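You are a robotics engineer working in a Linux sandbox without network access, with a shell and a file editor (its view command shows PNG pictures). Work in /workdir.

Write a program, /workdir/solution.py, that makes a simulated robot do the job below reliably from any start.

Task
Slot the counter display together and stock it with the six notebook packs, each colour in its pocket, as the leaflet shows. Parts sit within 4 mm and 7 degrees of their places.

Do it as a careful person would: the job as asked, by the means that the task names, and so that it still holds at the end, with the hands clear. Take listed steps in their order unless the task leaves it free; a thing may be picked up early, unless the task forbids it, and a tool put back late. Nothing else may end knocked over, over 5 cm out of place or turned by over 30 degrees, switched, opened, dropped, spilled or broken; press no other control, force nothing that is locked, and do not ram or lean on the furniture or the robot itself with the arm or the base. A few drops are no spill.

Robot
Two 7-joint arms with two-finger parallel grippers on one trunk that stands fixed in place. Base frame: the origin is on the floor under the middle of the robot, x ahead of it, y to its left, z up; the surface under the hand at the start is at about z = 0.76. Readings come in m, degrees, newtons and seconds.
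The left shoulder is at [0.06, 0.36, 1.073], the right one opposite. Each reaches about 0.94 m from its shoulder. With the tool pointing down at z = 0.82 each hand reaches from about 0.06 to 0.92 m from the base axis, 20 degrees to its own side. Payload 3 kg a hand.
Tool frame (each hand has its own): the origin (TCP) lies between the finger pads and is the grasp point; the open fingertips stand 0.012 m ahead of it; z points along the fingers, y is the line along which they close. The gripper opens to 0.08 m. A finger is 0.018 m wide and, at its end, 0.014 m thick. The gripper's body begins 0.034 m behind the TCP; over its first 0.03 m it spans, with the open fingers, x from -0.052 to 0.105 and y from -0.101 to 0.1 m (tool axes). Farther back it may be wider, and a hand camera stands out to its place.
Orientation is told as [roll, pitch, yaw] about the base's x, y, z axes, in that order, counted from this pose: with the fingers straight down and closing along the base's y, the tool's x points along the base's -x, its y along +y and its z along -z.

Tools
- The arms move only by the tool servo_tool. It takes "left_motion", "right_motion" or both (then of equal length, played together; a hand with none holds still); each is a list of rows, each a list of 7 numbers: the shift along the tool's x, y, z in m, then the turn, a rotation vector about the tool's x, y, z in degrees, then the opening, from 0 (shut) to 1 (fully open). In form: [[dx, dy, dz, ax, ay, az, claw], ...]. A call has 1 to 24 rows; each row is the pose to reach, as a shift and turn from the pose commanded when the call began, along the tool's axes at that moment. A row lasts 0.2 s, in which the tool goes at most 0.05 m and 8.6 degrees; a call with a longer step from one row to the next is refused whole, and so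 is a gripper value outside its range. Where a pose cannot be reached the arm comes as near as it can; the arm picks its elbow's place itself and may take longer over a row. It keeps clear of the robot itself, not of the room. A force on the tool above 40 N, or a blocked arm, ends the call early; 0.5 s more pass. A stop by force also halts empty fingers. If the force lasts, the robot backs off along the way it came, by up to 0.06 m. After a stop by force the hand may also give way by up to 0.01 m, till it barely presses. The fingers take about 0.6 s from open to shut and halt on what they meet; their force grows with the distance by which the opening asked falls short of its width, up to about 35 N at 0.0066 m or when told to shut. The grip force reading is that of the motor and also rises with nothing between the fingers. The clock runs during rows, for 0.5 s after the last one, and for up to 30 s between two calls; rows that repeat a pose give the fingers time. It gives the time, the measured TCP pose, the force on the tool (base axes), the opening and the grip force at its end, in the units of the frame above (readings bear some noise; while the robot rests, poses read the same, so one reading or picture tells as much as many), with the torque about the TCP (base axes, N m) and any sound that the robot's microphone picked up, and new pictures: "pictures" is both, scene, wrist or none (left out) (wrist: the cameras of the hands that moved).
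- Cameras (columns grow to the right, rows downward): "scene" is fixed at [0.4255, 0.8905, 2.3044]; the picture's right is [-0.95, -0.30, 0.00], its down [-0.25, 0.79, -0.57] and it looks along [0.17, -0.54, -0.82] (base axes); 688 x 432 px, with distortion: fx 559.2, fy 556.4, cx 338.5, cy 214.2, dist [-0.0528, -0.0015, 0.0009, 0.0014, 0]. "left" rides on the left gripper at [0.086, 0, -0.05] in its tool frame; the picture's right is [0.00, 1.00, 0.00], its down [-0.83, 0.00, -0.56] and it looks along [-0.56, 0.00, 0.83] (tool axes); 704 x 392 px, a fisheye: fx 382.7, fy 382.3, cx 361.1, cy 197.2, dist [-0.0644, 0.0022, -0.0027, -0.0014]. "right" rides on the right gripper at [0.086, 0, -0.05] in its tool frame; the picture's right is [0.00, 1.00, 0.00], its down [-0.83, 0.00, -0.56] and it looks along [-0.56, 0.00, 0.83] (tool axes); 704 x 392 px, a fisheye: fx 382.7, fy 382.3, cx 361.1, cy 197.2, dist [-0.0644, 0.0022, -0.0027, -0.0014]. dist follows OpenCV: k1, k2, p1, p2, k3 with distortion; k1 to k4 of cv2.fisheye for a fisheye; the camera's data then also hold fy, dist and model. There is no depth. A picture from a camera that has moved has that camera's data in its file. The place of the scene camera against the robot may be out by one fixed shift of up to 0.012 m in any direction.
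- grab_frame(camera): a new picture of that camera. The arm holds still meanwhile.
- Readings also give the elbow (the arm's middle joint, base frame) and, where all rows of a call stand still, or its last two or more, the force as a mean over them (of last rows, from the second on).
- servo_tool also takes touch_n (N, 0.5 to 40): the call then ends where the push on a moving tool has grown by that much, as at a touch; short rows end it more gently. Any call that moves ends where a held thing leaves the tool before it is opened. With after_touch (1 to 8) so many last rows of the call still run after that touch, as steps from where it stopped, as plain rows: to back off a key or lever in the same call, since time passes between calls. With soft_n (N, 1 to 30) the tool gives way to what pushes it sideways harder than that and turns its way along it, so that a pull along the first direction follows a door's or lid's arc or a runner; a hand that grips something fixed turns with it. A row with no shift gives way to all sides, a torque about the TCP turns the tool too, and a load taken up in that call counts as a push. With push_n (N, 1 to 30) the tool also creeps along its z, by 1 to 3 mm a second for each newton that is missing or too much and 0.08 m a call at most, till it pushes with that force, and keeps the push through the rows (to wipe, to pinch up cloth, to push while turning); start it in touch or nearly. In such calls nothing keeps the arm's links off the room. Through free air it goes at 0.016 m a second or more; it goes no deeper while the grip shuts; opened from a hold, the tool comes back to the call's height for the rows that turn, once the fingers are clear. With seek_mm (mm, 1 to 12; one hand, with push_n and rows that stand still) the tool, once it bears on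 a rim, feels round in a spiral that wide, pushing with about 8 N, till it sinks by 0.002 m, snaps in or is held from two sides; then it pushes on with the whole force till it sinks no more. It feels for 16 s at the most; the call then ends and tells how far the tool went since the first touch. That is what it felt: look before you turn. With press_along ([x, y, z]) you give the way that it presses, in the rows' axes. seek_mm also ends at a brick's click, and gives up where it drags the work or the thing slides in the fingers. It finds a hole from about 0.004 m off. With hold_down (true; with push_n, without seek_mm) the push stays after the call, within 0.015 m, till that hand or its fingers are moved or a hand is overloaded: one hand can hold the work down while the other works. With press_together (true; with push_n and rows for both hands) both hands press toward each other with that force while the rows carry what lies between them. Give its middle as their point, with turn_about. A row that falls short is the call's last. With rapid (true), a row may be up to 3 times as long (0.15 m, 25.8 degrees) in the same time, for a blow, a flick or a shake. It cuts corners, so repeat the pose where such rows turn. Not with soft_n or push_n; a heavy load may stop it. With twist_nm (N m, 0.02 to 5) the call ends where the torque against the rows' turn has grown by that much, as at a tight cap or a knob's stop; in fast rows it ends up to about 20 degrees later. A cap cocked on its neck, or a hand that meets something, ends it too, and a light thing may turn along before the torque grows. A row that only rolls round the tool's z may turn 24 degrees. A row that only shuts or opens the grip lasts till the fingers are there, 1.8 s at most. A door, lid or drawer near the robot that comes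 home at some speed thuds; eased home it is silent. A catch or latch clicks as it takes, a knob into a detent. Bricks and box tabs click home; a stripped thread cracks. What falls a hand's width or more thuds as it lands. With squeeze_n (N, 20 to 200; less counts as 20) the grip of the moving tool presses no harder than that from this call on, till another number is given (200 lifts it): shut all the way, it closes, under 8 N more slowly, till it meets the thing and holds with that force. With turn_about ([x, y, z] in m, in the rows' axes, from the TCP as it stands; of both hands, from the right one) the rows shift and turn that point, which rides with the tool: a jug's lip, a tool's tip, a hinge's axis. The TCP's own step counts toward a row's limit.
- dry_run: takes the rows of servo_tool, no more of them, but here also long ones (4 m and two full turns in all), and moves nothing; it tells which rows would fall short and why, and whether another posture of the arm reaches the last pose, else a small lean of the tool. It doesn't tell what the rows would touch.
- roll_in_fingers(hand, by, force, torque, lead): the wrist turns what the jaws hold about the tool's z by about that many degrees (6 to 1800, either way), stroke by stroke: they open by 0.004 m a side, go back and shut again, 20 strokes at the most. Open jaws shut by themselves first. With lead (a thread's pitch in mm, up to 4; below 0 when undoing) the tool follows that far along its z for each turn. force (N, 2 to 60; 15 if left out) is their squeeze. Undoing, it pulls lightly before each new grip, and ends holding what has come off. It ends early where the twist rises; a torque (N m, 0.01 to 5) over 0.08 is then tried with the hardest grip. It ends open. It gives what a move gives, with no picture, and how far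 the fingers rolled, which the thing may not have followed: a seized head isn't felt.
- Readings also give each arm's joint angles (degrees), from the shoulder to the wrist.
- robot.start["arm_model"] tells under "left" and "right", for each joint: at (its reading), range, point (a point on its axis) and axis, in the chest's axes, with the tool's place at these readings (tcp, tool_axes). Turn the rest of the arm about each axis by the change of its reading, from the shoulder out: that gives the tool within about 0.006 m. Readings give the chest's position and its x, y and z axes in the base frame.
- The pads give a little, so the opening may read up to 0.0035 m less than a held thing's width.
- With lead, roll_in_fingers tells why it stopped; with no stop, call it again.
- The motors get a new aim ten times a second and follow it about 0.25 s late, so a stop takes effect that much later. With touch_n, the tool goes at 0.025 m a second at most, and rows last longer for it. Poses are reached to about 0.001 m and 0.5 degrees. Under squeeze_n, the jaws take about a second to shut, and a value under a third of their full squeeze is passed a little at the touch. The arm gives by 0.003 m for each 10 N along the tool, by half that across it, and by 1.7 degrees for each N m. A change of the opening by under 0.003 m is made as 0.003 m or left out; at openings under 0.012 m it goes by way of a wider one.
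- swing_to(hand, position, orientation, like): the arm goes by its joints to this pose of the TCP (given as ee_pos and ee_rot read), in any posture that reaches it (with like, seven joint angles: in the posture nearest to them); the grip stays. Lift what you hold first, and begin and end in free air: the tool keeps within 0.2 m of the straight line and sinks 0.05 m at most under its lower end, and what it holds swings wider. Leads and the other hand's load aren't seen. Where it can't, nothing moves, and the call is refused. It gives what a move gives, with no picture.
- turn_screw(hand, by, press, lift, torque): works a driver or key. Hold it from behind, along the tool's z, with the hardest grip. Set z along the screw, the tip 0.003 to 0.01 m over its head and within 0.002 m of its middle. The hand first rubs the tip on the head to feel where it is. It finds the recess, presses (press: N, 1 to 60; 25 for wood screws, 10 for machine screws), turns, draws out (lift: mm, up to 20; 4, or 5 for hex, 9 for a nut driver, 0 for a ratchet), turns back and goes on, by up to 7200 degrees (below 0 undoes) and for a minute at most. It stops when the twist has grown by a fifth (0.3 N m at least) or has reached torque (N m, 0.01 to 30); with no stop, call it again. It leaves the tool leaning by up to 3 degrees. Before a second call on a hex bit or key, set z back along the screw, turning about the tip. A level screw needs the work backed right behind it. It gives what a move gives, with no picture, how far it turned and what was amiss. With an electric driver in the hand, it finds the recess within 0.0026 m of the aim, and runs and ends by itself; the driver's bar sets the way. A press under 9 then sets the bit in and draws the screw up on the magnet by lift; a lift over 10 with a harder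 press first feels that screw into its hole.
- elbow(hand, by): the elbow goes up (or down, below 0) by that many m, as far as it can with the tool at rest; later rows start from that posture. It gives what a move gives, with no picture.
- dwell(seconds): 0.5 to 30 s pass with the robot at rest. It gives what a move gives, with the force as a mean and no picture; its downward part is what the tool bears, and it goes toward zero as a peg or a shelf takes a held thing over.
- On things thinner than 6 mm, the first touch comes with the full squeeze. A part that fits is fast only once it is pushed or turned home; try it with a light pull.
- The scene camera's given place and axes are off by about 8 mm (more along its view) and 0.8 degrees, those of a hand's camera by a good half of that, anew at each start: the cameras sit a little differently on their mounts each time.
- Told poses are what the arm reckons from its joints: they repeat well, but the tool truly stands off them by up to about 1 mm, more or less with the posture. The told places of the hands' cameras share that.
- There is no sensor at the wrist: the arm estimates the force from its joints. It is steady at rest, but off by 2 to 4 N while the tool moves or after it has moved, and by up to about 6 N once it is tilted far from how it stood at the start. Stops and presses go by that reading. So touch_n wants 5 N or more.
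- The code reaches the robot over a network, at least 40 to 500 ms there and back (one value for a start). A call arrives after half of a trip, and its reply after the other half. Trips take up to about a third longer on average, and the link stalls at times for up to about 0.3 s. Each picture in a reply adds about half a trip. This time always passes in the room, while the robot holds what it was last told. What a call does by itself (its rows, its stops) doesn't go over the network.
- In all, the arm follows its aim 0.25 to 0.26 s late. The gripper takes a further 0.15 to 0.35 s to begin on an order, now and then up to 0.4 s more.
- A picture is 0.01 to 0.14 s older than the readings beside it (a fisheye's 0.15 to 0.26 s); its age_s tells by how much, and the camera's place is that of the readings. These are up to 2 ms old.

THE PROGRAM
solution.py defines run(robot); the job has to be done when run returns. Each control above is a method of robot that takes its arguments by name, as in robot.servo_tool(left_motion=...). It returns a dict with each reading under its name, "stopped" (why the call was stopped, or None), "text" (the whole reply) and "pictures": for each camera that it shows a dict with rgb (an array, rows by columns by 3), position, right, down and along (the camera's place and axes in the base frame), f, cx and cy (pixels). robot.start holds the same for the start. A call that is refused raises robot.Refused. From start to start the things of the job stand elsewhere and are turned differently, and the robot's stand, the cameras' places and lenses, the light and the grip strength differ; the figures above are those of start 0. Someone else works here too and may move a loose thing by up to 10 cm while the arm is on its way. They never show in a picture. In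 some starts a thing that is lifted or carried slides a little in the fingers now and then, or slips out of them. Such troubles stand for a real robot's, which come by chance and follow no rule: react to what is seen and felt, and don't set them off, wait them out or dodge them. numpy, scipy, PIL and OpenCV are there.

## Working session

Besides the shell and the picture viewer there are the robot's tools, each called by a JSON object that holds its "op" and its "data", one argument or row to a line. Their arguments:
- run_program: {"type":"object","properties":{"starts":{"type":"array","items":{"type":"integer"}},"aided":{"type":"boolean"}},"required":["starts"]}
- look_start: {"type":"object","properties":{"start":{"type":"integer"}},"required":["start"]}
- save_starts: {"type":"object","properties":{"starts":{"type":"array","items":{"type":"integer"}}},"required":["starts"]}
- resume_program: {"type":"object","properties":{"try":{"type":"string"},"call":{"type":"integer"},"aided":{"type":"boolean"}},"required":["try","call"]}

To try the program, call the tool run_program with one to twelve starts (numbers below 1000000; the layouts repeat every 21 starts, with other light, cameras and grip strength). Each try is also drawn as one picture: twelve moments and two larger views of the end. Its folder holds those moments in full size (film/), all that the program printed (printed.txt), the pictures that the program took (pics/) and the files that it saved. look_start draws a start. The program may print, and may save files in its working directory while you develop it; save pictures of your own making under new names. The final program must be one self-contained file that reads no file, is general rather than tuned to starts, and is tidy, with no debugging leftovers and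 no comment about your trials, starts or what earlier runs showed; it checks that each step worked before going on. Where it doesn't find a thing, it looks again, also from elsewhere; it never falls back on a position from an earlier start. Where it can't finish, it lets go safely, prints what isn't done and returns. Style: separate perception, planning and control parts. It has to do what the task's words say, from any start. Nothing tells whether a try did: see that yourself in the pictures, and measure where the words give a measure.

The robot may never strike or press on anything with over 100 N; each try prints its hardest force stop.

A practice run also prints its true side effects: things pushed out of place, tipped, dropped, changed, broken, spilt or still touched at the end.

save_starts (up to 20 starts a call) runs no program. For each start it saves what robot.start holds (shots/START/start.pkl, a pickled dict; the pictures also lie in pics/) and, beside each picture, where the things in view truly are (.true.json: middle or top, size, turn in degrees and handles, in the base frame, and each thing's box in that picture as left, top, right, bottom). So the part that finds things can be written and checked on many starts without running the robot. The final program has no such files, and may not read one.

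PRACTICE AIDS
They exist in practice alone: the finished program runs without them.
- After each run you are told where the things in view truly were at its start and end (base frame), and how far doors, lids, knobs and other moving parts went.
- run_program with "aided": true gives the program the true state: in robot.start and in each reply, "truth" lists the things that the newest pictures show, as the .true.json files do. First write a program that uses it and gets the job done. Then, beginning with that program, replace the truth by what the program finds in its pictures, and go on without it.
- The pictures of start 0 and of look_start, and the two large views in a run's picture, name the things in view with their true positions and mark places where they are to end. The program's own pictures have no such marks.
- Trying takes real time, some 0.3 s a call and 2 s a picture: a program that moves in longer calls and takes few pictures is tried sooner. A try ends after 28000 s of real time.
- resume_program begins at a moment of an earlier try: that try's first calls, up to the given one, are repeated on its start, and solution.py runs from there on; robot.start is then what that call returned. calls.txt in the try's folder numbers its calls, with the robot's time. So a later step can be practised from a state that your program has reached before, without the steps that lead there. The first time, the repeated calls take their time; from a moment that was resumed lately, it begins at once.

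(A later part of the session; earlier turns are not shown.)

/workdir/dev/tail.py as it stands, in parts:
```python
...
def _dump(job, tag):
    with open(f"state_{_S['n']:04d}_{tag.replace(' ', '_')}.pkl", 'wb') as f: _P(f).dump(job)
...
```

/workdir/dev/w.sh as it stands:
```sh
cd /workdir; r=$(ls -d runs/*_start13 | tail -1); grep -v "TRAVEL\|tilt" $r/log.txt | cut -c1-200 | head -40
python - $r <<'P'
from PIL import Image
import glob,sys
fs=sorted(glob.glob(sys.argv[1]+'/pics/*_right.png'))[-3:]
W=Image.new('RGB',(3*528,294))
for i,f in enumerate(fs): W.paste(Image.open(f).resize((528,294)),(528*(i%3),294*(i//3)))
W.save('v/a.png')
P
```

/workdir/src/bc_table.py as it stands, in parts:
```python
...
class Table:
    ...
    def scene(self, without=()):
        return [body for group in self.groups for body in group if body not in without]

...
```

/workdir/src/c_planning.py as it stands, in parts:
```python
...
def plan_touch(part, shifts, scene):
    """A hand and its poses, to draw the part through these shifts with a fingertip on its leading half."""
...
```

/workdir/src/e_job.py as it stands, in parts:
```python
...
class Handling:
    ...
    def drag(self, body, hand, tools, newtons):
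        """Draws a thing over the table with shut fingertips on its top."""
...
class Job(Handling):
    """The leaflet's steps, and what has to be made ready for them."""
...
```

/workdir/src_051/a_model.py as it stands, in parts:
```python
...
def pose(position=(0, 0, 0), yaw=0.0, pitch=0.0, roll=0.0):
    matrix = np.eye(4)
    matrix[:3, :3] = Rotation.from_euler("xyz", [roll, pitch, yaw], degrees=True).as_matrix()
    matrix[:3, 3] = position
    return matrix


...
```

```bash
cd /workdir && for f in x_roll x_roll2; do echo "=== $f"; cut -c1-220 dev/$f.py; done; ls runs | tail -32 | tr '\n' ' '; for r in 043 044 045 046 047 048 049; do echo "--- $r"; cut -c1-170 runs/${r}_start*/log.txt | head -14; done
```

```text
=== x_roll

def _work(s):
    s.persist(s.survey)
    t, arms = s.table, s.arms
    part = min(t.racks[1][1:], key=lambda p: p.middle[0])
    rng = np.random.default_rng(_CFG.get('seed', 0))
    for k, (ROLL, PRESS) in enumerate(_CFG.get('trials', [(20, .008)] * 2)):
        globals().update(ROLL_LEAN=ROLL, ROLL_PRESS=PRESS)
        hand = s.take(lambda: next(iter(ways_to_take(part, all_grasps('pack'), t.scene())), None), 'pack')
        s.lift_out(hand); hold = s.held[hand]
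        level = come_to_rest(part.shape, part.pose); best = None
        for _ in range(1500):
            p = pose((rng.uniform(.42, .66), rng.uniform(-.38, .2), TABLE_Z), rng.uniform(0, 360)) @ pose((0, 0, 0.025), 0, 0, 0)
            c = pose(level[:3, 3] * (1, 1, 0) + TABLE_Z * EZ)
            p = p @ pose(roll=rng.choice([-38, 38])) @ inverse(pose(c[:3, 3], yaw_of(level) if abs(level[2, 2]) > .5 else yaw_of(level @ pose(pitch=90)))) @ level
            p = raised(p, TABLE_Z + 0.006 - apply(p, part.shape.corners)[:, 2].min())
            flat = Body('pack', pose(apply(p, part.shape.middle) * (1, 1, 0) + TABLE_Z * EZ), Shape().block(.16, .16, .1))
            room = clearance([Body('x', np.eye(4), flat.shape)], flat.pose, t.scene(), 0.2)[0]
            if flat.middle[0] > 0.5 and reaches(hand, p @ hold.grip) and clearance(s.movers(hand), p @ hold.grip, [TABLE, *t.scene()])[0] > 0.004 and (best is None or room > best[0]): best = room, p
        s.go(hand, best[1] @ hold.grip)
        part.pose = best[1]; del s.held[hand]; arms.gripping.discard(hand)
        arms.set_opening(hand, FULL_OPENING)
        arms.straight(hand, raised(backed_off(arms.aim[hand], 0.06), 0.05))
        s.search_for(part)
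        plan = plan_roll(part, t.scene())
        _log('ROLL', ROLL, PRESS, _fmt(part.pose), plan and (plan[0], _fmt(plan[1][0] @ DOWN)))
        if plan:
            f = Arms.follow
            def slow(a, paths, **o):
                (h, path), = paths.items()
                if len(path) < 24 or o or not _S.get("rolling"): return f(a, paths, **o)
                for i in range(0, len(path), 4):
                    r = f(a, {h: path[i:i + 4]}); _log('   row', i, r, a.force(h), _d(a.aim[h], a.tool(h))); a.picture(h)
                    if r: return r
            if _CFG.get('slow'): Arms.follow = slow
            s.roll_up(part, *plan)
            Arms.follow = f
            _log('ROLLED', _fmt(part.pose), 'up', part.pose[2, :3])
Job.work = _work
_wrap(Handling, 'lower', None, lambda s, c, r, *a: _S.update(rolling=True))
_wrap(Handling, 'overlook', lambda s, *a: _S.update(rolling=False))
=== x_roll2

def _work(s):
    t, arms = s.table, s.arms
    part = t.lost.pop(); t.loose.append([part]); part.pose = pose((0.5432, -0.3468, 0.775), -45.18, 0, 90) @ pose(-part.shape.middle) if _CFG.get('mid') else pose((0.5432, -0.3468, 0.775), -45.18, 0, 90)
    hand = 'right'
    _log('weight?')
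    for lean, d, press, side, end, angles in _CFG['trials']:
        width, thickness, length = part.shape.size
        up = part.pose[:3, 1] * np.sign(part.pose[2, 1]); out = side * part.pose[:3, 0]
        edge = pose(part.middle + (out * width - up * thickness) / 2)
        edge[:3, :3] = np.transpose([out, np.cross(up, out), up])
        e = end * np.sign(edge[:3, 1] @ part.pose[:3, 2])
        best = None
        for yaw in (0, 180):
            over = pose((0, e * (length / 2 + FULL_OPENING / 2 - 0.002 - 0.02), 0))
            finger = pose(pitch=lean) @ tool_pose((0.009, 0, FINGER_TIP), yaw)
            def tool(angle, press, over=over, finger=finger):
                corner = pose(pitch=angle)[:3, 2] * (thickness - press)
                return edge @ over @ pose(corner - d * pose(pitch=max(angle, lean))[:3, 0]) @ finger
            if reaches(hand, tool(0, 0)) and (best is None or yaw == 180): best = tool
        tool = best
        _log('TRIAL', lean, d, press, side, end, _fmt(tool(0, 0) @ DOWN))
        s.look_from(hand, raised(tool(0, 0), 0.05))
        arms.straight(hand, raised(tool(0, 0), 0.008))
        f0 = arms.force(hand)
        s.lower(hand, 0.016, 6)
        dz = (arms.tool(hand) - tool(0, 0))[2, 3]
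        ps = [raised(tool(angle, press * np.interp(angle, (10, 45, 75), (1, 0.7, 0.3))), dz) for angle in angles]
        r = arms.follow({hand: ps})
        _log('   done', r, 'F', ((arms.force(hand) - f0) @ edge[:3, :3]).round(1)); arms.picture(hand)
        arms.straight(hand, raised(arms.aim[hand], 0.06), 0.015)
        s.locate(part, [s.overlook(part)], 0.03)
        _log('RESULT', _fmt(part.pose))
        if abs(part.pose[2, 1]) < 0.9: return
Job.work = _work
038_start44 038_start47 038_start48 039_start1 040_start13 041_start13 042_start13 043_start13 044_start13 045_start13 046_start13 047_start13 048_start13 049_start13 050_start13 051_start31 051_start34 051_start36 051_start37 051_start39 051_start40 051_start41 051_start43 052_start13 053_start13 054_start13 055_start13 056_start13 057_start13 058_start13 059_start13 060_start13 --- 043
[  42  104.2] weight?
[  42  104.2] TRIAL 3 0.005 0.008 1 -1 (594.5 -372.9 801.8 | 0.00 -3.00 134.82)
[  42  104.2]   Trouble: there is no free way for the right hand
[  49  117.4] end; cpu 0
--- 044
[  42  104.2] weight?
[  42  104.2] TRIAL 3 0.005 0.008 -1 1 (387.7 -424.4 801.8 | -0.00 -3.00 -45.18)
[  47  117.5]    . servo_tool {'touch_n': 6} STOP row 10 (right hand): touch r [ 0.3883 -0.4245  0.8017] F[2.2, 0.3, 0.1] w0.0796
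[  47  117.5]   lower 16.0 left 7.7
[  48  118.6]    . servo_tool {} STOP row 2 (right hand): the force on the tool passed its limit a r [ 0.3887 -0.4238  0.8008] F[1.5, 0.0, 3.5] w0.0796
[  48  118.6]    ang 0 stopped in row 2 (right hand): the force on the tool passed its limit at 40 N (the readings are from after the stop); the commanded pose is now the
[  49  119.8]    . servo_tool {} STOP row 2 (right hand): the force on the tool passed its limit a r [ 0.3896 -0.4241  0.8007] F[1.7, -1.3, 1.0] w0.0796
[  49  119.8]    ang 3 stopped in row 2 (right hand): the force on the tool passed its limit at 48 N (the readings are from after the stop); the commanded pose is now the
[  50  121.0]    . servo_tool {} STOP row 2 (right hand): the force on the tool passed its limit a r [ 0.3888 -0.4232  0.801 ] F[3.2, -1.1, 0.0] w0.0798
[  50  121.0]    ang 6 stopped in row 2 (right hand): the force on the tool passed its limit at 45 N (the readings are from after the stop); the commanded pose is now the
[  52  122.5]    ang 9 None F [ 2.5  4.9 29.2] lag [-1.8 -0.6  6.4]
[  53  123.6]    ang 12 None F [-2.6  1.1 13.4] lag [-1.6 -0.2  6. ]
[  54  124.8]    ang 16 None F [-1.5  2.  19. ] lag [-1.9 -0.2  5.5]
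[  56  126.2]    ang 20 None F [ 0.6  0.1 -2.8] lag [-0.3  0.  -0.2]
--- 045
[  49  122.3]    . servo_tool {'touch_n': 6} STOP row 11 (right hand): touch r [ 0.4912 -0.3981  0.8022] F[2.2, 0.2, 1.5] w0.0
[  49  122.3]   lower 16.0 left 7.5
[  50  123.9]   F [6.571 1.647 8.9  ]
[  51  125.4]   F [8.1279 1.2276 9.2   ]
[  52  126.9]   F [7.138  1.2245 9.5   ]
[  56  135.0]   confirm pack True (-14.11 -0.00 0.25 | -0.00 0.20 0.00) sup 0.76
[  56  135.0] RESULT shut (-14.11 -0.00 0.25 | -0.00 0.20 0.00) (533.1 -337.0 775.0 | 90.00 -0.00 -44.98)
[  60  144.5]    . servo_tool {'touch_n': 6} STOP row 11 (right hand): touch r [ 0.4458 -0.4243  0.8018] F[3.4, 0.0, -0.6] w0.08
[  60  144.5]   lower 16.0 left 7.3
[  61  146.1]   F [5.1623 1.4833 6.4   ]
[  62  147.6]   F [5.9403 1.8367 5.2   ]
[  63  149.1]   F [5.3041 2.6147 6.4   ]
[  66  155.2]   confirm pack True (-1.68 0.00 -0.33 | -0.00 -0.03 0.00) sup 0.80
[  66  155.2] RESULT open (-1.68 0.00 -0.33 | -0.00 -0.03 0.00) (532.1 -335.5 775.0 | 90.00 -0.00 -45.01)
--- 046
[  42  104.2] weight?
[  42  104.2] TRIAL 3 0.006 0.006 1 1 (464.0 -501.1 801.8 | 0.00 -3.00 134.82)
[  47  114.8]    . servo_tool {'touch_n': 6} STOP row 9 (right hand): the force on the tool passed its limit a r [ 0.4645 -0.5008  0.802 ] F[3.1, -0.6, 0.8] w0.0796
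[  47  114.8]   lower 16.0 left 8.4
[  48  117.0]    . servo_tool {} STOP row 6 (right hand): the force on the tool passed its limit a r [ 0.4933 -0.5254  0.7976] F[1.8, 0.7, -0.5] w0.0796
[  48  117.0]    done stopped in row 6 (right hand): the force on the tool passed its limit at 43 N (the readings are from after the stop); the commanded pose is now the 
[  53  128.6]   confirm pack False (0.00 0.00 0.00 | 0.00 0.00 0.00) sup 0.09
[  53  128.6] SLIP/LOST red pack (543.2 -346.8 775.0 | 90.00 0.00 -45.18)
[  66  151.1]   confirm tall riser True (1.08 -5.94 0.00 | -0.00 -0.00 0.14) sup 0.94
[  66  151.1]   confirm pack True (2.21 1.03 1.03 | -0.32 -0.24 0.98) sup 0.76
[  66  151.1]   FOUND red pack 4 (537.8 -358.1 775.0 | 90.00 0.00 -32.22) rel (394.5 -199.7 15.0 | 90.00 -0.00 58.72) sup 0.76
[  66  151.1] RESULT (537.8 -358.1 775.0 | 90.00 0.00 -32.22)
[  66  151.1] TRIAL 3 0.004 0.007 1 1 (496.9 -527.3 801.7 | 0.00 -3.00 147.78)
[  71  167.9]    . servo_tool {'touch_n': 6} STOP row 12 (right hand): touch r [ 0.4971 -0.5269  0.8016] F[2.0, -1.4, -0.4] w0.0796
--- 047
[  42  104.2] weight?
[  42  104.2] TRIAL 15 0.008 0.005 1 1 (464.3 -501.5 801.3 | 0.00 -15.00 134.82)
[  47  115.3]    . servo_tool {'touch_n': 6} STOP row 11 (right hand): touch r [ 0.4654 -0.5018  0.8011] F[2.2, 0.5, 1.6] w0.0796
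[  47  115.3]   lower 16.0 left 7.6
[  48  117.3]    done None F [-0.5  0.5  0.7]
[  53  129.1]   confirm pack True (-1.15 -0.00 -0.48 | -0.00 0.18 0.00) sup 0.81
[  53  129.1] RESULT (542.7 -345.7 775.0 | 90.00 -0.00 -45.00)
[  53  129.1] EXC Traceback (most recent call last):
  File "solution.py", line 3165, in run
  File "solution.py", line 3010, in run
  File "solution.py", line 3192, in _work
TypeError: 'NoneType' object is not callable
[  53  129.1] end; cpu 0
--- 048
[  42  104.2] step panel red pack
[  43  109.7]    . servo_tool {}  l [0.3787 0.5699 1.0598] F[-0.7, -1.8, -0.2] w0.08
[  44  111.8]    . servo_tool {}  r [ 0.4416 -0.4211  0.9906] F[3.1, 0.8, 1.4] w0.0796
[  45  111.8]   confirm pack True (-1.38 -0.00 -0.24 | -0.00 0.09 0.00) sup 0.81
[  46  113.7]    . servo_tool {}  l [0.3803 0.5703 1.0601] F[-0.7, -1.6, -1.0] w0.08
[  47  115.4]    . swing_to {'hand': 'left', 'position': [0.38, 0.57, 1.06], 'orientation': [0.0, 0.0, 0.0], 'like': [30, -30, 0, 140, 0, 65, 30]}  l [0.3798 0.5703 1.059
[  47  115.4]   unwind left [-13.9, -29.9, -18.3, 148.6, -10.4, 60.4, -24.6] -> [13.4, -39.0, -42.7, 147.5, -28.0, 65.9, -9.9] 1.7s
[  48  117.6]    . servo_tool {}  r [ 0.3797 -0.5705  1.0596] F[3.2, 1.8, 0.7] w0.0796
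[  49  119.7]    . swing_to {'hand': 'right', 'position': [0.38, -0.57, 1.06], 'orientation': [0.0, 0.0, 0.0], 'like': [30, -30, 0, 140, 0, 65, 30]}  r [ 0.3803 -0.5706  
[  49  119.7]   unwind right [-27.6, -28.6, -5.6, 148.9, -2.7, 59.6, -30.8] -> [13.3, -39.0, -42.7, 147.6, -27.8, 65.7, -10.0] 2.1s
[  50  121.7]    . servo_tool {'squeeze_n': 200}  l [0.3801 0.5699 1.0601] F[-0.7, 0.2, -0.2] w0.0
[  51  127.1]    . servo_tool {}  l [ 0.527  -0.2961  1.0593] F[0.4, 0.7, 0.1] w0.0
[  52  129.2]    . servo_tool {}  l [ 0.5286 -0.2953  0.8347] F[0.0, 0.4, 1.7] w0.0
[  53  130.9]    . servo_tool {'squeeze_n': 200}  r [ 0.38   -0.5703  1.0607] F[1.5, -1.8, 1.3] w0.0
--- 049
[  43  109.7]    . servo_tool {}  l [0.3787 0.5699 1.0598] F[-0.7, -1.8, -0.2] w0.08
[  44  111.8]    . servo_tool {}  r [ 0.4416 -0.4211  0.9906] F[3.1, 0.8, 1.4] w0.0796
[  45  111.8]   confirm pack True (-1.35 -0.00 -0.25 | -0.00 0.13 0.00) sup 0.80
[  45  111.8] WAY [[ 0.      0.      0.    ]
 [ 0.0226 -0.0226  0.075 ]
 [ 0.0226 -0.0226  0.075 ]
 [ 0.0226 -0.0226  0.063 ]] (542.4 -345.7 810.0 | 135.05 90.00 0.00) [('(520.3 -303.3 784.7 | 165.09 13.49 31.18)', array([ 0.7077,  0.7065, -0.    ])), ('(412.3 -447.1 7
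[  46  113.3]    . servo_tool {}  l [0.3803 0.5703 1.0601] F[-1.0, -2.0, -0.3] w0.08
[  47  115.1]    . swing_to {'hand': 'left', 'position': [0.38, 0.57, 1.06], 'orientation': [0.0, 0.0, 0.0], 'like': [30, -30, 0, 140, 0, 65, 30]}  l [0.3799 0.5699 1.059
[  47  115.1]   unwind left [-13.9, -29.9, -18.3, 148.6, -10.4, 60.4, -24.6] -> [13.4, -39.0, -42.7, 147.6, -27.9, 65.8, -9.9] 1.8s
[  48  117.3]    . servo_tool {}  r [ 0.3797 -0.5703  1.0596] F[2.7, 2.0, 0.3] w0.0796
[  49  119.4]    . swing_to {'hand': 'right', 'position': [0.38, -0.57, 1.06], 'orientation': [0.0, 0.0, 0.0], 'like': [30, -30, 0, 140, 0, 65, 30]}  r [ 0.38   -0.5702  
[  49  119.4]   unwind right [-27.6, -28.6, -5.6, 148.9, -2.7, 59.6, -30.8] -> [13.5, -39.1, -42.8, 147.5, -28.0, 66.0, -10.1] 2.1s
[  50  121.3]    . servo_tool {'squeeze_n': 200}  l [0.3799 0.5697 1.0599] F[-0.4, 0.3, 0.6] w0.0
```

```bash
cd /workdir && cat build.py && cut -c1-200 dev/tail.py | head -150; cat dev/L.sh dev/ev.sh
```

```text
#!/usr/bin/env python3
"""build.py final | build.py [key=value ...] [state=runs/.../state_xxx.pkl]"""
import sys, glob, base64, zlib, re
src = ''.join(open(f).read() for f in sorted(glob.glob('/workdir/src/[a-e]*_*.py')))
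if sys.argv[1:] != ['final']:
    cfg = {}; exp = ''
    for a in sys.argv[1:]:
        k, v = a.split('=')
        if k == 'state':
            cfg['state'] = base64.b64encode(zlib.compress(open(v, 'rb').read())).decode()
            cfg['call'] = int(re.search(r'state_(\d+)', v).group(1)); cfg['skip'] = re.search(r'state_\d+_(survey|bring_plinth|calibrate|fit|lost)', v).group(1).replace('lost', 'fit'); print('resume at call', cfg['call'])
        elif k == 'exp': exp = open(v).read()
        else: cfg[k] = eval(v)
    src += open('/workdir/dev/tail.py').read().replace('__HOOKS__', open('/workdir/dev/hooks.py').read()).replace('__CFG__', repr(cfg)) + exp
compile(src, 'solution.py', 'exec')
open('/workdir/solution.py', 'w').write(src)
print(len(src.splitlines()), 'lines')


# ---------------- DEV TAIL ----------------
import pickle as _pk, base64 as _b64, time as _tm, traceback as _tb, zlib as _zl
np.set_printoptions(precision=4, suppress=True, linewidth=220)
_CFG = __CFG__
_S = dict(n=0, t=0.0, truth={}, job=None, k=0, shots={})
def _log(*a):
    line = ' '.join(map(str, (f"[{_S['n']:4d} {_S['t']:6.1f}]", *a))); open('log.txt', 'a').write(line + '\n'); _S['last'] = line[-160:]
def _fmt(T):
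    e = Rotation.from_matrix(T[:3, :3]).as_euler('xyz', degrees=True)
    return '(%.1f %.1f %.1f | %.2f %.2f %.2f)' % (*(T[:3, 3] * 1e3), *e)
def _d(a, b):
    s = pose_step(inverse(a) @ b)
    return '(%.2f %.2f %.2f | %.2f %.2f %.2f)' % (*(s[:3] * 1e3), *s[3:])
class _Robot:
    def __init__(s, r): s.r = r; s.start = r.start; s.Refused = r.Refused; _S['t'] = r.start['time_s']
    def __getattr__(s, name):
        f = getattr(s.r, name)
        def g(**kw):
            _S['n'] += 1
            out = f(**kw); _S['t'] = out.get('time_s', _S['t'])
            if out.get('truth'): _S['truth'] = out['truth']
            if name != 'grab_frame':
                hs = [h for h in HANDS if h + '_motion' in kw or kw.get('hand') == h]
                snd = [l for l in out.get('text', '').split('\n') if 'sound' in l.lower() or 'heard' in l.lower() or 'fell short' in l.lower()]
                if 'push_n' in kw and _CFG.get('pushtext'): _log(out['text'][:400])
                if out.get('stopped') or snd or 'push_n' in kw or _CFG.get('verbose') or 'touch_n' in kw:
                    _log('   .', name, {k: v for k, v in kw.items() if 'motion' not in k}, 'STOP ' + str(out['stopped']).replace('the force on the tool changed by as much as was asked', 'touch').repla
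                         *[f"{h[0]} {np.array(out[h + '_ee_pos'])} F{out[h + '_contact_force']} w{out[h + '_gripper_width']}" for h in hs])
            return out
        return g
def _overlay(view, bodies, scene, sc=1.5):
    im = cv2.resize(np.ascontiguousarray(view.rgb[:, :, ::-1]), None, fx=sc, fy=sc, interpolation=cv2.INTER_CUBIC)
    for l in outlines([view], bodies, scene, 300):
        for (u, v), o in zip(view.project(l.points), l.borne_out()):
            cv2.circle(im, (int(((u + .5) * sc - .5) * 16), int(((v + .5) * sc - .5) * 16)), 14, (0, 255, 0) if o else (255, 0, 255), -1, cv2.LINE_AA, 4)
    return np.ascontiguousarray(im[::-1, ::-1])
def _save(tag, views, bodies, scene, force=False):
    if not (_CFG.get('overlays') or force): return
    ims = [_overlay(v, bodies, scene, 1.5 if len(views) < 3 else 1) for v in views[:8]]
    nc = 1 if len(ims) < 3 else 2
    while len(ims) % nc: ims.append(ims[0] * 0)
    _S['k'] += 1
    cv2.imwrite(f"o{_S['n']:04d}_{_S['k']:03d}_{tag.replace(' ', '_')}.jpg", np.vstack([np.hstack(ims[i:i + nc]) for i in range(0, len(ims), nc)]))
def _wrap(cls, name, before=None, after=None):
    f = getattr(cls, name)
    def g(self, *a, **k):
        ctx = before(self, *a, **k) if before else None
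        r = f(self, *a, **k)
        if after: after(self, ctx, r, *a, **k)
        return r
    setattr(cls, name, g)
__HOOKS__
class _P(_pk.Pickler):
    def persistent_id(s, o):
        if isinstance(o, Shape): return 'S' + next((k for k, v in SHAPES.items() if v is o), 'post')
        if isinstance(o, _Robot): return 'R'
        if isinstance(o, type) and o.__name__ in globals() and globals()[o.__name__] is o and o.__module__ == __name__: return 'C' + o.__name__
        return None
    def reducer_override(s, o):
        if type(o).__module__ == __name__ and not isinstance(o, (type, Shape, _Robot)) and hasattr(o, '__dict__'):
            import copyreg
            return copyreg._reconstructor, (type(o), object, None), {k: v for k, v in o.__dict__.items() if k != 'state'}
        return NotImplemented
class _U(_pk.Unpickler):
    def persistent_load(s, i): return SHAPES[i[1:]] if i[0] == 'S' else _S['robot'] if i == 'R' else globals()[i[1:]]
def _dump(job, tag):
    with open(f"state_{_S['n']:04d}_{tag.replace(' ', '_')}.pkl", 'wb') as f: _P(f).dump(job)
_run = run
def run(robot):
    import io
    _S['robot'] = robot = _Robot(robot)
    if _CFG.get('state'):
        job = _U(io.BytesIO(_zl.decompress(_b64.b64decode(_CFG['state'])))).load()
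        for b in [*job.table.scene(), *job.table.lost, *(g.part for g in job.held.values())]: b.__dict__.setdefault('fallen', False); b.__dict__.setdefault('misses', 0)
        job.arms.state = robot.start; _S['n'] = _CFG['call']
        def init(self, robot): self.__dict__.update(job.__dict__)
        Job.__init__ = init
    t = _tm.process_time()
    try: _run(robot)
    except _Done: _log('DEV STOP')
    except Exception: _log('EXC', '\n'.join(l for l in _tb.format_exc().split('\n') if ('File' in l and not l.endswith(' in g')) or l[:1] not in ' ')[-700:])
    print(_S.get('last', ''))
    _log('end; cpu %.0f' % (_tm.process_time() - t))
    if _CFG.get('shots'): _pk.dump(_S['shots'], open('shots.pkl', 'wb'))
# usage: L.sh RUN START from to [width]
awk -v a=$3 -v b=$4 '{n=substr($0,2,4)+0} n>=a && n<=b' /workdir/runs/$1_start$2/log.txt | sed 's/  */ /g; s/servo_tool //; s/touch_n/t/; s/(the readings are from after the stop)//' | cut -c1-${5:-200}
# usage: ev.sh RUNPREFIX [width]  -> notable events of each start
for d in /workdir/runs/$1_*; do echo "## $(basename $d)"; grep -E "RECOVER|SLIP|FAIL|EXC|Error|Trouble:|limit|again|False|nudge|end;|DEV|GAVE|LOST|FOUND" $d/log.txt | sed 's/  */ /g; s/servo_tool //; s/the commanded pose is now the measured one//' | cut -c1-${2:-170}; done
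```

```bash
cd /workdir && cut -c1-220 dev/hooks.py; cat src/bb_search.py
```

```text
class _Done(BaseException): pass
def _rel(tb, p): return _fmt(inverse(tb.display[0].pose) @ p.pose)
_wrap(Table, 'read', None, lambda s, c, r, views: (_log('read ->', r, *[f"\n      {g[0].kind} {_fmt(g[0].pose)} sup {support(views, g, s.scene()):.2f}" for g in s.groups], [p.name for p in s.racks[1][1:]]), _save('read',
_wrap(Table, 'calibrate', None, lambda s, c, r, views, groups: (_log('mounts', *[_d(np.eye(4), s.mounts[h]) for h in HANDS], 'plinth', _fmt(s.display[0].pose)), len(groups) == 1 and _save('calib', views, groups[0], s.sce
_wrap(Table, 'confirm', lambda s, v, g, *a, **k: g[0].pose, lambda s, c, r, views, g, *a, **k: ((not r or gap_between(c, g[0].pose)[0] > 0.001) and _log('  confirm', g[0].kind, r, _d(c, g[0].pose), 'sup %.2f' % support(v
_wrap(Table, 'find_again', lambda s, v, g: g[0].pose, lambda s, c, r, views, g: (_log('  find_again', g[0].kind, r, _d(c, g[0].pose)), _save('again ' + g[0].kind, views, g, s.scene(), True)))
_wrap(Table, 'find_lost', lambda s, v, p, near: _dump(_S['job'], 'lost'), lambda s, c, r, views, p, near: (_log('  FOUND' if r else '  NOT FOUND', p.name, len(views), _fmt(p.pose), 'rel', _rel(s, p), 'sup %.2f' % support
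_wrap(Table, 'measure_part', lambda s, v, p, *a, **k: p.pose, lambda s, c, r, views, p, *a, **k: (_log('  part', p.name, r, _d(c, p.pose), 'sup %.2f' % support(views, [p], s.scene())), _save('part ' + p.name, views, [p],
_wrap(Table, 'measure_held', lambda s, v, p, *a, **k: (p.pose, s.display[0].pose), lambda s, c, r, views, p, *a, **k: (_log('  held', r, 'moved', _d(c[0], p.pose), 'disp', _d(c[1], s.display[0].pose), 'rel', _rel(s, p), 
_wrap(Table, 'measure_offered', lambda s, v, p, *a, **k: p.pose, lambda s, c, r, views, p, *a, **k: (_log('  offered', r, 'moved', _d(c, p.pose), 'sup', *['%.2f' % support([v], [p], [*s.scene(), p]) for v in views]), _sa
def _stage(name):
    def before(s, *a, **k):
        tag = name + (' ' + a[0].name if a else '')
        _S['stage'] = _S.get('stage', 0) + 1; _S['job'] = s
        _dump(s, tag); _log('=====', tag)
        if _S['stage'] > _CFG.get('stages', 99): raise _Done()
    _wrap(Job, name, before)
    f = getattr(Job, name)
    def g(s, *a, **k):
        _S['job'] = s
        if _CFG.get('skip') and name != _CFG['skip']: return
        _CFG['skip'] = None
        return f(s, *a, **k)
    setattr(Job, name, g)
for _n in ('survey', 'bring_plinth', 'calibrate', 'fit'): _stage(_n)
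_wrap(Handling, 'close_on', None, lambda s, c, r, g, pl: _log(' close_on', g.part.name, g.hand, _fmt(g.grip @ DOWN), 'tool', _fmt(g.part.pose @ g.grip @ DOWN), r, 'w', s.arms.opening(g.hand)))
_wrap(Handling, 'lower', None, lambda s, c, r, h, d, *a: _log('  lower %.1f left %.1f' % (d * 1e3, r * 1e3)))
_wrap(Handling, 'drag', lambda s, g, h, t, n: _log(' drag', g.kind, h, len(t), _fmt(t[0] @ DOWN), _fmt(t[-1] @ DOWN)), lambda s, c, r, g, *a: _log(' dragged to', _fmt(g.pose)))
_wrap(Job, 'carry_plinth', lambda s, g: _log(' turn from', _fmt(s.table.display[0].pose)), lambda s, c, r, *a: _log(' turned', r, _fmt(s.table.display[0].pose)))
_wrap(Handling, 'rise_and_see', lambda s, hands, b, place: _log('  expected', _fmt(place)))
_wrap(Arms, 'follow', None, lambda s, c, r, paths, **k: len(paths) > 1 and _log('  two hands', len(paths['left']), 'Q', s.state['left_joint angles'], s.state['right_joint angles'], 'F', s.force('left'), s.force('right'),
_wrap(Job, 'true_up', lambda s, st: _log(' TRUEUP', _rel(s.table, st.part)), lambda s, c, r, st: _log(' trued', _rel(s.table, st.part)))
_fs = fit_shifted
def fit_shifted(views, body, others):
    b = body.pose; _fs(views, body, others)
    if body.pose is not b: _log('  SHIFTED', body.kind, _d(b, body.pose))
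_wrap(Job, 'slide_rack', lambda s, r, g: _log(' slide', r[0].kind, _d(r[0].pose, g)))
_wrap(Handling, 'nudge', lambda s, r, k: _log(' nudge', r.kind, _fmt(r.pose)))
_wrap(Handling, 'hand_over', lambda s, h, g: _log(' HANDOVER from', h))
_wrap(Handling, 'put_down', lambda s, h, p: _log(' put_down', s.held[h].part.name, _fmt(p)))
_travel = Arms.travel
def _trav(s, hand, path, *a, **k):
    start = s.aim[hand]; q = s.state[hand + '_joint angles']
    try: return _travel(s, hand, path, *a, **k)
    except Trouble as e:
        w = Wrist(hand, path[-1])
        if 'lost what' not in str(e): _log('TRAVEL FAIL', hand, _fmt(start @ DOWN), '->', _fmt(path[-1] @ DOWN), 'at', _fmt(s.tool(hand) @ DOWN), 'q', q, '->', s.state[hand + '_joint angles'], 'wrist %.3f tw %.0f bend %.
        raise
Arms.travel = _trav
_wrap(Job, 'insert', None, lambda s, c, r, h, place: _log(' inserted, height %.1f drop %.1f' % (s.height_over(h, place) * 1e3, r * 1e3)))
_wrap(Job, 'has_gone_in', None, lambda s, c, r, *a: r or _log('  NOT IN'))
_rw = right_way_round
def right_way_round(views, part, scene, last):
    b = part.pose; r = _rw(views, part, scene, last); _log('  way round', part.name, _d(b, r)); return r
_wrap(Arms, 'unwind', lambda s, h, t: (s.state[h + '_joint angles'], _S['t']), lambda s, c, r, h, t: _log('  unwind', h, c[0], '->', s.state[h + '_joint angles'], '%.1fs' % (_S['t'] - c[1])))
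_ti = Trouble.__init__
def _tinit(s, *a): _ti(s, *a); _log('  Trouble:', *a)
Trouble.__init__ = _tinit
_wrap(Job, 'recover', lambda s, *a: _log('RECOVER'))
def _lose(s, part):
    if part not in s.lost:
        _log('SLIP/LOST', part.name, _fmt(part.pose)); _S['robot'].grab_frame(camera='scene')
_wrap(Table, 'lose', _lose)
_wrap(Handling, 'lift_out', lambda s, h: _log(' lift', s.held[h].part.name, h))
if _CFG.get('goon'):
    _persist = Job.persist
    def _pers(s, action, *a):
        try: return _persist(s, action, *a)
        except Trouble as e:
            if not a: raise
            _log('GAVE UP on', a[0].name, e); _S['robot'].grab_frame(camera='scene')
            s.finish(); s.steps.remove(a[0]); s.table.lost = []
    Job.persist = _pers
if 'attempts' in _CFG: ATTEMPTS = _CFG['attempts']


# ---- A part that has fallen may lie in any pose. Straight edges that the known things do not
# explain are matched between views, and the part's own edges are laid along them.

FALLEN_FIT = 0.62


class Sketch:
    """The unexplained straight edges of a view, as a pinhole camera in its place would draw them."""

    FOCUS, SIZE, COARSE = 380.0, np.array([920, 480]), 4

    def __init__(self, view, scene, colours):
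        self.pose, self.eye = view.pose, view.pose[:3, 3]
        rays = self.rays(np.moveaxis(np.mgrid[:self.SIZE[0], :self.SIZE[1]], 0, -1).swapaxes(0, 1))
        pixels = view.project_local(rays).astype(np.float32)
        image, colour = (cv2.remap(source, pixels[..., 0], pixels[..., 1], cv2.INTER_LINEAR, borderMode=cv2.BORDER_REPLICATE)
                         for source in (view.image, np.max([view.colour_map(name) for name in colours], axis=0)))
        self.colour = cv2.dilate(colour, np.ones((7, 7)))
        coarse = np.s_[self.COARSE // 2::self.COARSE, self.COARSE // 2::self.COARSE]
        self.depth = self.depth_of(rays[coarse], [*scene, TABLE], 0.0)
        self.depth[~view.shows(pixels[coarse]) | (self.depth_of(rays[coarse], view.hands, 0.003) < 1)] = 0
        self.depth = np.where(self.depth > 0, cv2.dilate(self.depth, np.ones((3, 3))), 0)
        self.depth[[0, -1]], self.depth[:, [0, -1]] = 0, 0
        known = self.draw(np.concatenate([np.zeros((0, 2, 2)), *(
            self.strokes(outline) for outline in outlines([view], scene, scene, 2000))]), 0.9)
        known = np.array([cv2.dilate(layer, np.ones((5, 5))) for layer in known])
        segments = self.detect(image)
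        points = segments[:, :1] + np.linspace(0.05, 0.95, 10)[:, None] * np.diff(segments, axis=1)
        fresh = ~self.look_up(known, points, self.bins_of(segments)[:, None]).astype(bool) & (self.depth_at(points) > 0)
        self.segments = segments[fresh.mean(1) > 0.35]
        edges = np.array([spread_out(layer, 2.5) for layer in self.draw(self.segments, 0.75)])
        self.edges = np.array([cv2.subtract(layer, cv2.subtract(cv2.blur(layer, (41, 41)), 45)) for layer in edges])

    def rays(self, pixels):
        flat = (pixels - self.SIZE / 2) / self.FOCUS
        return np.concatenate([flat, np.ones_like(flat[..., :1])], -1).astype(np.float32)

    def pixels(self, local):
        return local[..., :2] * (np.float32(self.FOCUS) / np.maximum(local[..., 2:], 0.01)) + np.float32(self.SIZE / 2)

    def depth_of(self, rays, bodies, margin):
        ends = apply(self.pose, rays.reshape(-1, 3))
        shares = np.min([free_share(self.eye, ends, body, margin) for body in bodies], axis=0)
        return shares.reshape(rays.shape[:2]).astype(np.float32)

    def look_up(self, image, pixels, *layer):
        at = np.clip(pixels + 0.5, 0, np.array(image.shape[:-3:-1], np.float32) - 1).astype(np.int32)
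        return image[(*layer, at[..., 1], at[..., 0])]

    def depth_at(self, pixels):
        return self.look_up(self.depth, pixels / self.COARSE - 0.5)

    def strokes(self, outline):
        """An outline's points as short segments."""
        half = outline.directions @ outline.body.pose[:3, :3].T * Shape.SPACING / 2
        return self.pixels(apply(inverse(self.pose), np.stack([outline.points - half, outline.points + half], 1)))

    @staticmethod
    def bins_of(segments):
        return direction_bins((segments[:, 1] - segments[:, 0])[:, ::-1] * (1, -1))

    def draw(self, segments, spread):
        """Edge maps that show the segments, each in the layers near to its direction."""
        along = segments[:, 1] - segments[:, 0]
        turns = np.arctan2(-along[:, 0], along[:, 1]) * View.BINS / np.pi
        layers = np.zeros((View.BINS, *self.SIZE[::-1]), np.uint8)
        for index, layer in enumerate(layers):
            chosen = segments[np.abs(wrap(turns - index, View.BINS)) < spread]
            cv2.polylines(layer, list(np.rint(chosen).astype(np.int32)), False, 255)
        return layers

    @staticmethod
    def detect(image):
        """The straight edges of brightness and of colour, the longest first."""
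        red, green, blue = cv2.split(image)
        detector = cv2.createLineSegmentDetector(cv2.LSD_REFINE_STD, 0.8, 0.6, 0.8)
        found = [detector.detect(np.clip(channel, 0, 255).astype(np.uint8))[0]
                 for channel in ((red + green + blue) / 3 - 70, 128 + (red - blue) / 2, 128 + (red - green) / 2)]
        segments = np.concatenate([np.zeros((0, 1, 4)), *(part for part in found if part is not None)]).reshape(-1, 2, 2)
        lengths = np.linalg.norm(segments[:, 1] - segments[:, 0], axis=1)
        return segments[np.argsort(-lengths)[:np.sum(lengths > 11)]]

    def evidence(self, local, directions):
        """For points on edges, in the camera's frame: how well each is drawn, and whether it is in sight."""
        pixels = self.pixels(local)
        normals = local[..., (1, 2)] * directions[..., (2, 0)] - local[..., (2, 0)] * directions[..., (1, 2)]
        drawn = self.look_up(self.edges, pixels, direction_bins(normals)) * np.float32(1 / 255)
        return drawn, (local[..., 2] > 0.05) & (local[..., 2] < self.depth_at(pixels) + 0.006)

    def score(self, edges, poses):
        """For each pose of a shape, how well its edge points are drawn, less the wrong colour beside them."""
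        to_camera = (inverse(self.pose) @ poses).astype(np.float32)
        turns, shifts, edges = to_camera[:, :3, :3], to_camera[:, None, :3, 3], edges.astype(np.float32)
        eyes = -(shifts @ turns)[:, 0]
        first, second = (eyes @ edges[:, k].T > (edges[:, k] * edges[:, 0]).sum(1) for k in (2, 4))
        turns = turns.transpose(0, 2, 1)
        drawn, seen = self.evidence(edges[:, 0] @ turns + shifts, edges[:, 1] @ turns)
        inside = edges[:, 0] + edges[:, 3] * np.minimum(0.5, 0.01 / np.linalg.norm(edges[:, 3], axis=1))[:, None]
        wrong = 1 - self.look_up(self.colour, self.pixels(inside @ turns + shifts)) * np.float32(1 / 255)
        return (seen * ((first | second) * (drawn - 0.25) - 0.6 * first * wrong)).mean(1)


def edges_in_space(sketches, near, most):
    """The straight edges that several sketches agree on, each as its two ends, the clearest first."""
    planes = []
    for sketch in sketches:
        rays = sketch.rays(sketch.segments[:250]) @ sketch.pose[:3, :3].T
        planes.append((sketch.eye, rays, unit(np.cross(rays[:, 0], rays[:, 1]))))
    lines = []
    for (eye_a, rays_a, normals_a), (eye_b, rays_b, normals_b) in itertools.combinations(planes, 2):
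        a, b = np.nonzero(np.abs(normals_a @ normals_b.T) < np.cos(np.radians(8)))
        ends = [eye + rays * ((normals @ (other - eye))[:, None, None] / (rays @ normals[..., None] + 1e-12))
                for eye, other, rays, normals in ((eye_a, eye_b, rays_a[a], normals_b[b]),
                                                  (eye_b, eye_a, rays_b[b], normals_a[a]))]
        along = unit(np.cross(normals_a[a], normals_b[b]))
        spans = np.sort([(end @ along[..., None])[..., 0] for end in ends], axis=2)
        shared = np.stack([spans[..., 0].max(0), spans[..., 1].min(0)], 1)
        ends = ends[0][:, :1] + (shared - (ends[0][:, 0] * along).sum(1, keepdims=True))[..., None] * along[:, None]
        length = shared[:, 1] - shared[:, 0]
        inside = (np.linalg.norm((ends - near)[..., :2], axis=2) < 0.4) & (np.abs(ends[..., 2] - TABLE_Z - 0.165) < 0.17)
        lines.append(ends[inside.all(1) & (length > 0.015) & (length > 0.25 * np.ptp(spans, axis=(0, 2)))])
    lines = np.concatenate(lines)
    points = lines[:, :1] + np.linspace(0.05, 0.95, 8)[:, None] * np.diff(lines, axis=1)
    votes = 0
    for sketch in sketches:
        drawn, seen = sketch.evidence(apply(inverse(sketch.pose), points), np.diff(lines, axis=1) @ sketch.pose[:3, :3])
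        votes = votes + ((drawn - 0.25) * seen).mean(1)
    lines = lines[np.argsort(-np.maximum(votes - 0.8, 0) * np.sqrt(np.linalg.norm(lines[:, 1] - lines[:, 0], axis=1)))]
    return distinct_lines(lines, most)


def distinct_lines(lines, most):
    """The first of the lines, leaving out those that run along an earlier one."""
    chosen = []
    while len(lines) and len(chosen) < most:
        chosen.append(lines[0])
        off = np.linalg.norm(np.cross(lines - lines[0, 0], unit(lines[0, 1] - lines[0, 0])), axis=2)
        lines = lines[off.max(1) > 0.0045]
    return chosen


def line_frame(line):
    """A frame in the middle of a line, with its x along it; and the line's length."""
    start, end = line
    frame = pose((start + end) / 2)
    frame[:3, :3] = Rotation.align_vectors([unit(end - start)], [EX])[0].as_matrix()
    return frame, np.linalg.norm(end - start)


def poses_along(shape, line):
    """The poses in which one of the shape's long edges runs along the line, clear of the table."""
    frame, length = line_frame(line)
    own = np.array(sorted(shape.lines, key=lambda ends: -np.linalg.norm(ends[1] - ends[0])))
    corners, poses = np.c_[shape.corners, np.ones(len(shape.corners))], [np.zeros((0, 4, 4))]
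    for edge, own_length in map(line_frame, distinct_lines(own, 8)):
        if own_length > max(length - 0.03, 0.04):
            radius = np.linalg.norm(apply(inverse(edge), shape.corners)[:, 1:], axis=1).max()
            slack = abs(own_length - length) / 2 + 0.004
            slides, rolls = np.meshgrid(np.linspace(-slack, slack, int(slack / 0.004) + 2),
                                        np.linspace(0, 360, int(radius / 0.0013) + 4, endpoint=False))
            steps = step_pose(np.c_[slides.ravel(), np.zeros((slides.size, 2)), rolls.ravel(), np.zeros((slides.size, 2))])
            poses += [frame @ steps @ pose(yaw=yaw) @ inverse(edge) for yaw in (0, 180)]
    poses = np.concatenate(poses)
    return poses[(poses[:, 2] @ corners.T).min(1) > TABLE_Z - 0.006]


def distinct_poses(shape, poses, scores, most):
    """The best poses, leaving out those that are close to a better one."""
    poses, chosen = poses[np.argsort(-scores)], []
    corners = np.c_[shape.corners, np.ones(len(shape.corners))].T
    while len(poses) and len(chosen) < most:
        chosen.append(poses[0])
        poses = poses[np.abs((poses - poses[0]) @ corners).max((1, 2)) > 0.008]
    return chosen


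def likely_poses(sketches, shape, near, most):
    """The poses of the shape that the sketches bear out best."""
    def scores(poses, points):
        edges = shape.edges[np.linspace(0, len(shape.edges) - 1, points).astype(int)]
        return np.concatenate([sum(sketch.score(edges, poses[i:i + 2000]) for sketch in sketches)
                               for i in range(0, len(poses), 2000)])

    def polish(place):
        middle, sway = pose(shape.middle), np.r_[[0.003] * 3, np.degrees(0.006 / np.hypot(*shape.size[[[1, 2, 0], [2, 0, 1]]]))]
        for scale in (1.5, 1, 0.7, 0.4):
            steps = np.vstack([np.zeros(6), scale * sway * random.normal(size=(100, 6)) * (random.random((100, 6)) < 0.5)])
            poses = place @ middle @ step_pose(steps) @ inverse(middle)
            place = poses[scores(poses, 90).argmax()]
        return place

    random, found = np.random.default_rng(0), []
    for line in edges_in_space(sketches, near, 16):
        poses = poses_along(shape, line)
        if len(poses):
            best = poses[np.argsort(-scores(poses, 28))[:150]]
            found += distinct_poses(shape, best, scores(best, 120), 2)
    for count in (12, most):
        if found:
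            poses = np.array([place @ turn for place in found for turn in half_turns(shape)])
            found = [polish(place) for place in distinct_poses(shape, poses, scores(poses, 150), 2 * count)]
            found = distinct_poses(shape, np.array(found), scores(np.array(found), 200), count)
    return found


def colours_of(part):
    if part.kind == "pack":
        return "white", part.name.split()[0]
    return (part.colour, "red") if part.kind in PRINTED else (part.colour,)


def print_shown(views, part, scene):
    """How much redder the part is where its front bears red words than on the rest of its faces."""
    levels = []
    for view in views:
        front = apply(inverse(part.pose), view.pose[:3, 3])[1] < 0
        face = [[x, (-1 if front else 1) * 0.0021, z * part.shape.size[2]]
                for x in np.linspace(-0.1, 0.1, 40) for z in np.linspace(0.4, 0.65, 6)]
        points = apply(part.pose, face)
        seen = in_sight(view, points, scene, part)
        words = front & (np.array(face)[seen, 0] > PRINTED[part.kind])
        levels.extend(np.where(words, 1, -1) * view.read(view.colour_map("red"), view.project(points[seen])))
    return np.sum(levels) / (len(levels) + 20)


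def slot_shown(views, post, scene):
    """How many more points on the edges of a post's slot the views bear out than chance would."""
    slot = np.array([0, 0, POST_LENGTH - POST_SLOT / 2])
    return sum(np.sum(outline.borne_out() - 0.45, where=np.all(np.abs(outline.local - slot) < (0.004, 1, POST_SLOT / 2), axis=1))
               for outline in outlines(views, [post], scene))


def right_way_round(views, part, scene, last):
    """Of the poses in which the part has the same outline, the one that its print or its slot and its
    last pose speak for. A riser has no top or front of its own."""
    place, merits, turns = part.pose, [], same_outline(part.shape)
    if part.kind == "post":
        turns = [turn @ pose(yaw=yaw) for turn in half_turns(part.shape) for yaw in (0, 90)]
    for turn in turns:
        part.pose = place @ turn
        merit = part.pose[:3, 0] @ last[:3, 0]
        if part.kind == "post":
            merit += part.pose[:3, 2] @ last[:3, 2] + slot_shown(views, part, scene)
        elif part.kind in PRINTED:
            merit += 30 * print_shown(views, part, scene)
        merits.append(merit + (4 if "riser" in part.kind else 0.1) * part.pose[2, 2])
    return place @ turns[int(np.argmax(merits))]


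def find_fallen(views, part, scene, near):
    """Looks for a part in any pose, near that point or in one of its homes. Tells whether it was found."""
    sketches, fits, last = [Sketch(view, scene, colours_of(part)) for view in views], [], part.pose
    middle = pose(part.shape.middle)
    for part.pose in [*part.homes, *likely_poses(sketches, part.shape, near, 8)]:
        refine(views, [part], scene, [Freedom([part], [0.004] * 3 + [4] * 3, part.pose @ middle)], (5, 3, 2))
        drawn = sum(sketch.score(part.shape.edges, part.pose[None])[0] for sketch in sketches) / len(views)
        room, fit = room_for(part, part.pose, [*scene, TABLE])[0], support(views, [part], scene)
        fits.append((fit + drawn - 50 * max(0, abs(room) - 0.0025), part.pose))
    merit, part.pose = max(fits, key=lambda result: result[0], default=(0, last))
    part.pose = right_way_round(views, part, scene, last) if merit >= FALLEN_FIT else last
    return merit >= FALLEN_FIT
```

```bash
cd /workdir && cat > dev/x_two.py <<'E'

def _work(s):
    t, arms = s.table, s.arms
    part = t.lost.pop(); t.loose.append([part]); part.pose = pose((0.5432, -0.3468, 0.775), -45.18, 0, 90)
    shifts = np.array([pose(np.array([-0.055, 0.15, 0]) * k) for k in np.linspace(0, 1, 15)])
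    s.drag(part, *plan_touch(part, shifts, t.scene(without=[part])), 16)
    _dump(s, 'lost')
    raise _Done
Job.work = _work
E
python build.py goon=1 state=runs/042_start13/state_0042_lost.pkl exp=dev/x_two.py
```

```text
resume at call 42
3138 lines
```

{"op": "resume_program", "data": {
  "try": "042_start13",
  "call": 42,
  "aided": true
}}

```text
start 13: the program ran to its end; ended at 139 s after 16 calls; force stops 0; side effects: none; picture: runs/061_start13/film.png
truly, at the start (base frame, m): display plinth middle [0.747, 0.031, 0.773], turned -91.0 degrees; stepped side panel middle [0.753, 0.398, 0.842], turned -87.0 degrees; stepped side panel middle [0.793, 0.4, 0.842], turned -87.0 degrees; stepped side panel middle [0.832, 0.402, 0.842], turned -87.0 degrees; price board middle [0.593, 0.38, 0.788], turned -87.0 degrees; low cross board middle [0.673, 0.385, 0.803], turned -87.0 degrees; high cross board middle [0.713, 0.387, 0.818], turned -87.0 degrees; tall cross board middle [0.873, 0.395, 0.833], turned -87.0 degrees; low riser middle [0.566, 0.045, 0.775], turned 84.0 degrees; low riser middle [0.511, 0.157, 0.775], turned 20.0 degrees; tall riser middle [0.54, -0.163, 0.79], turned -40.0 degrees; tall riser middle [0.474, 0.071, 0.79], turned 14.0 degrees; blue notebook pack middle [0.724, -0.351, 0.839], turned -81.0 degrees; orange notebook pack middle [0.764, -0.214, 0.839], turned -81.0 degrees; red notebook pack middle [0.645, -0.232, 0.839], turned -81.0 degrees; green notebook pack middle [0.783, -0.342, 0.839], turned -81.0 degrees
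truly, at the end (base frame, m): display plinth middle [0.747, 0.031, 0.773], turned -91.0 degrees; stepped side panel middle [0.753, 0.398, 0.842], turned -87.0 degrees; stepped side panel middle [0.793, 0.4, 0.842], turned -87.0 degrees; stepped side panel middle [0.832, 0.402, 0.842], turned -87.0 degrees; price board middle [0.593, 0.38, 0.788], turned -87.0 degrees; low cross board middle [0.673, 0.385, 0.803], turned -87.0 degrees; high cross board middle [0.713, 0.387, 0.818], turned -87.0 degrees; tall cross board middle [0.873, 0.395, 0.833], turned -87.0 degrees; low riser middle [0.566, 0.045, 0.775], turned 84.0 degrees; low riser middle [0.511, 0.157, 0.775], turned 20.0 degrees; tall riser middle [0.54, -0.163, 0.79], turned -40.0 degrees; tall riser middle [0.474, 0.071, 0.79], turned 14.0 degrees; blue notebook pack middle [0.724, -0.351, 0.839], turned -81.0 degrees; orange notebook pack middle [0.764, -0.214, 0.839], turned -81.0 degrees; red notebook pack middle [0.439, -0.25, 0.775], turned -45.0 degrees; green notebook pack middle [0.783, -0.342, 0.839], turned -81.0 degrees
[  58  138.7] DEV STOP
```

```bash
bash /workdir/dev/w.sh; ls /workdir/runs/061_start13
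```

```text
[  42  104.2]  drag pack right 15 (484.2 -379.8 801.5 | 0.00 0.00 0.00) (429.2 -229.8 801.5 | 0.00 0.00 0.00)
[  47  118.8]    . servo_tool {'touch_n': 6} STOP row 10 (right hand): touch r [ 0.4846 -0.3806  0.8021] F[1.9, 0.8, 2.1] w0.0
[  47  118.8]   lower 16.0 left 8.1
[  48  123.0]    . servo_tool {'push_n': 16, 'press_along': [-2.117582368135751e-22, -0.0017453283658983088, 0.9999984769132877]}  r [ 0.4328 -0.2308  0.802 ] F[5.3, -6.1, 16.4] w0.0
[  48  123.0]   expected (491.4 -197.0 775.0 | 90.00 0.00 -45.18)
[  52  128.4]   confirm pack True (-0.26 4.58 -1.32 | 0.00 -0.02 0.00) sup 0.81
[  52  128.4]  dragged to (489.6 -196.8 775.0 | 90.00 -0.00 -45.31)
[  58  138.7] DEV STOP
[  58  138.7] end; cpu 1
calls.txt
film
film.png
log.txt
pics
printed.txt
solution.py
state_0052_lost.pkl
```

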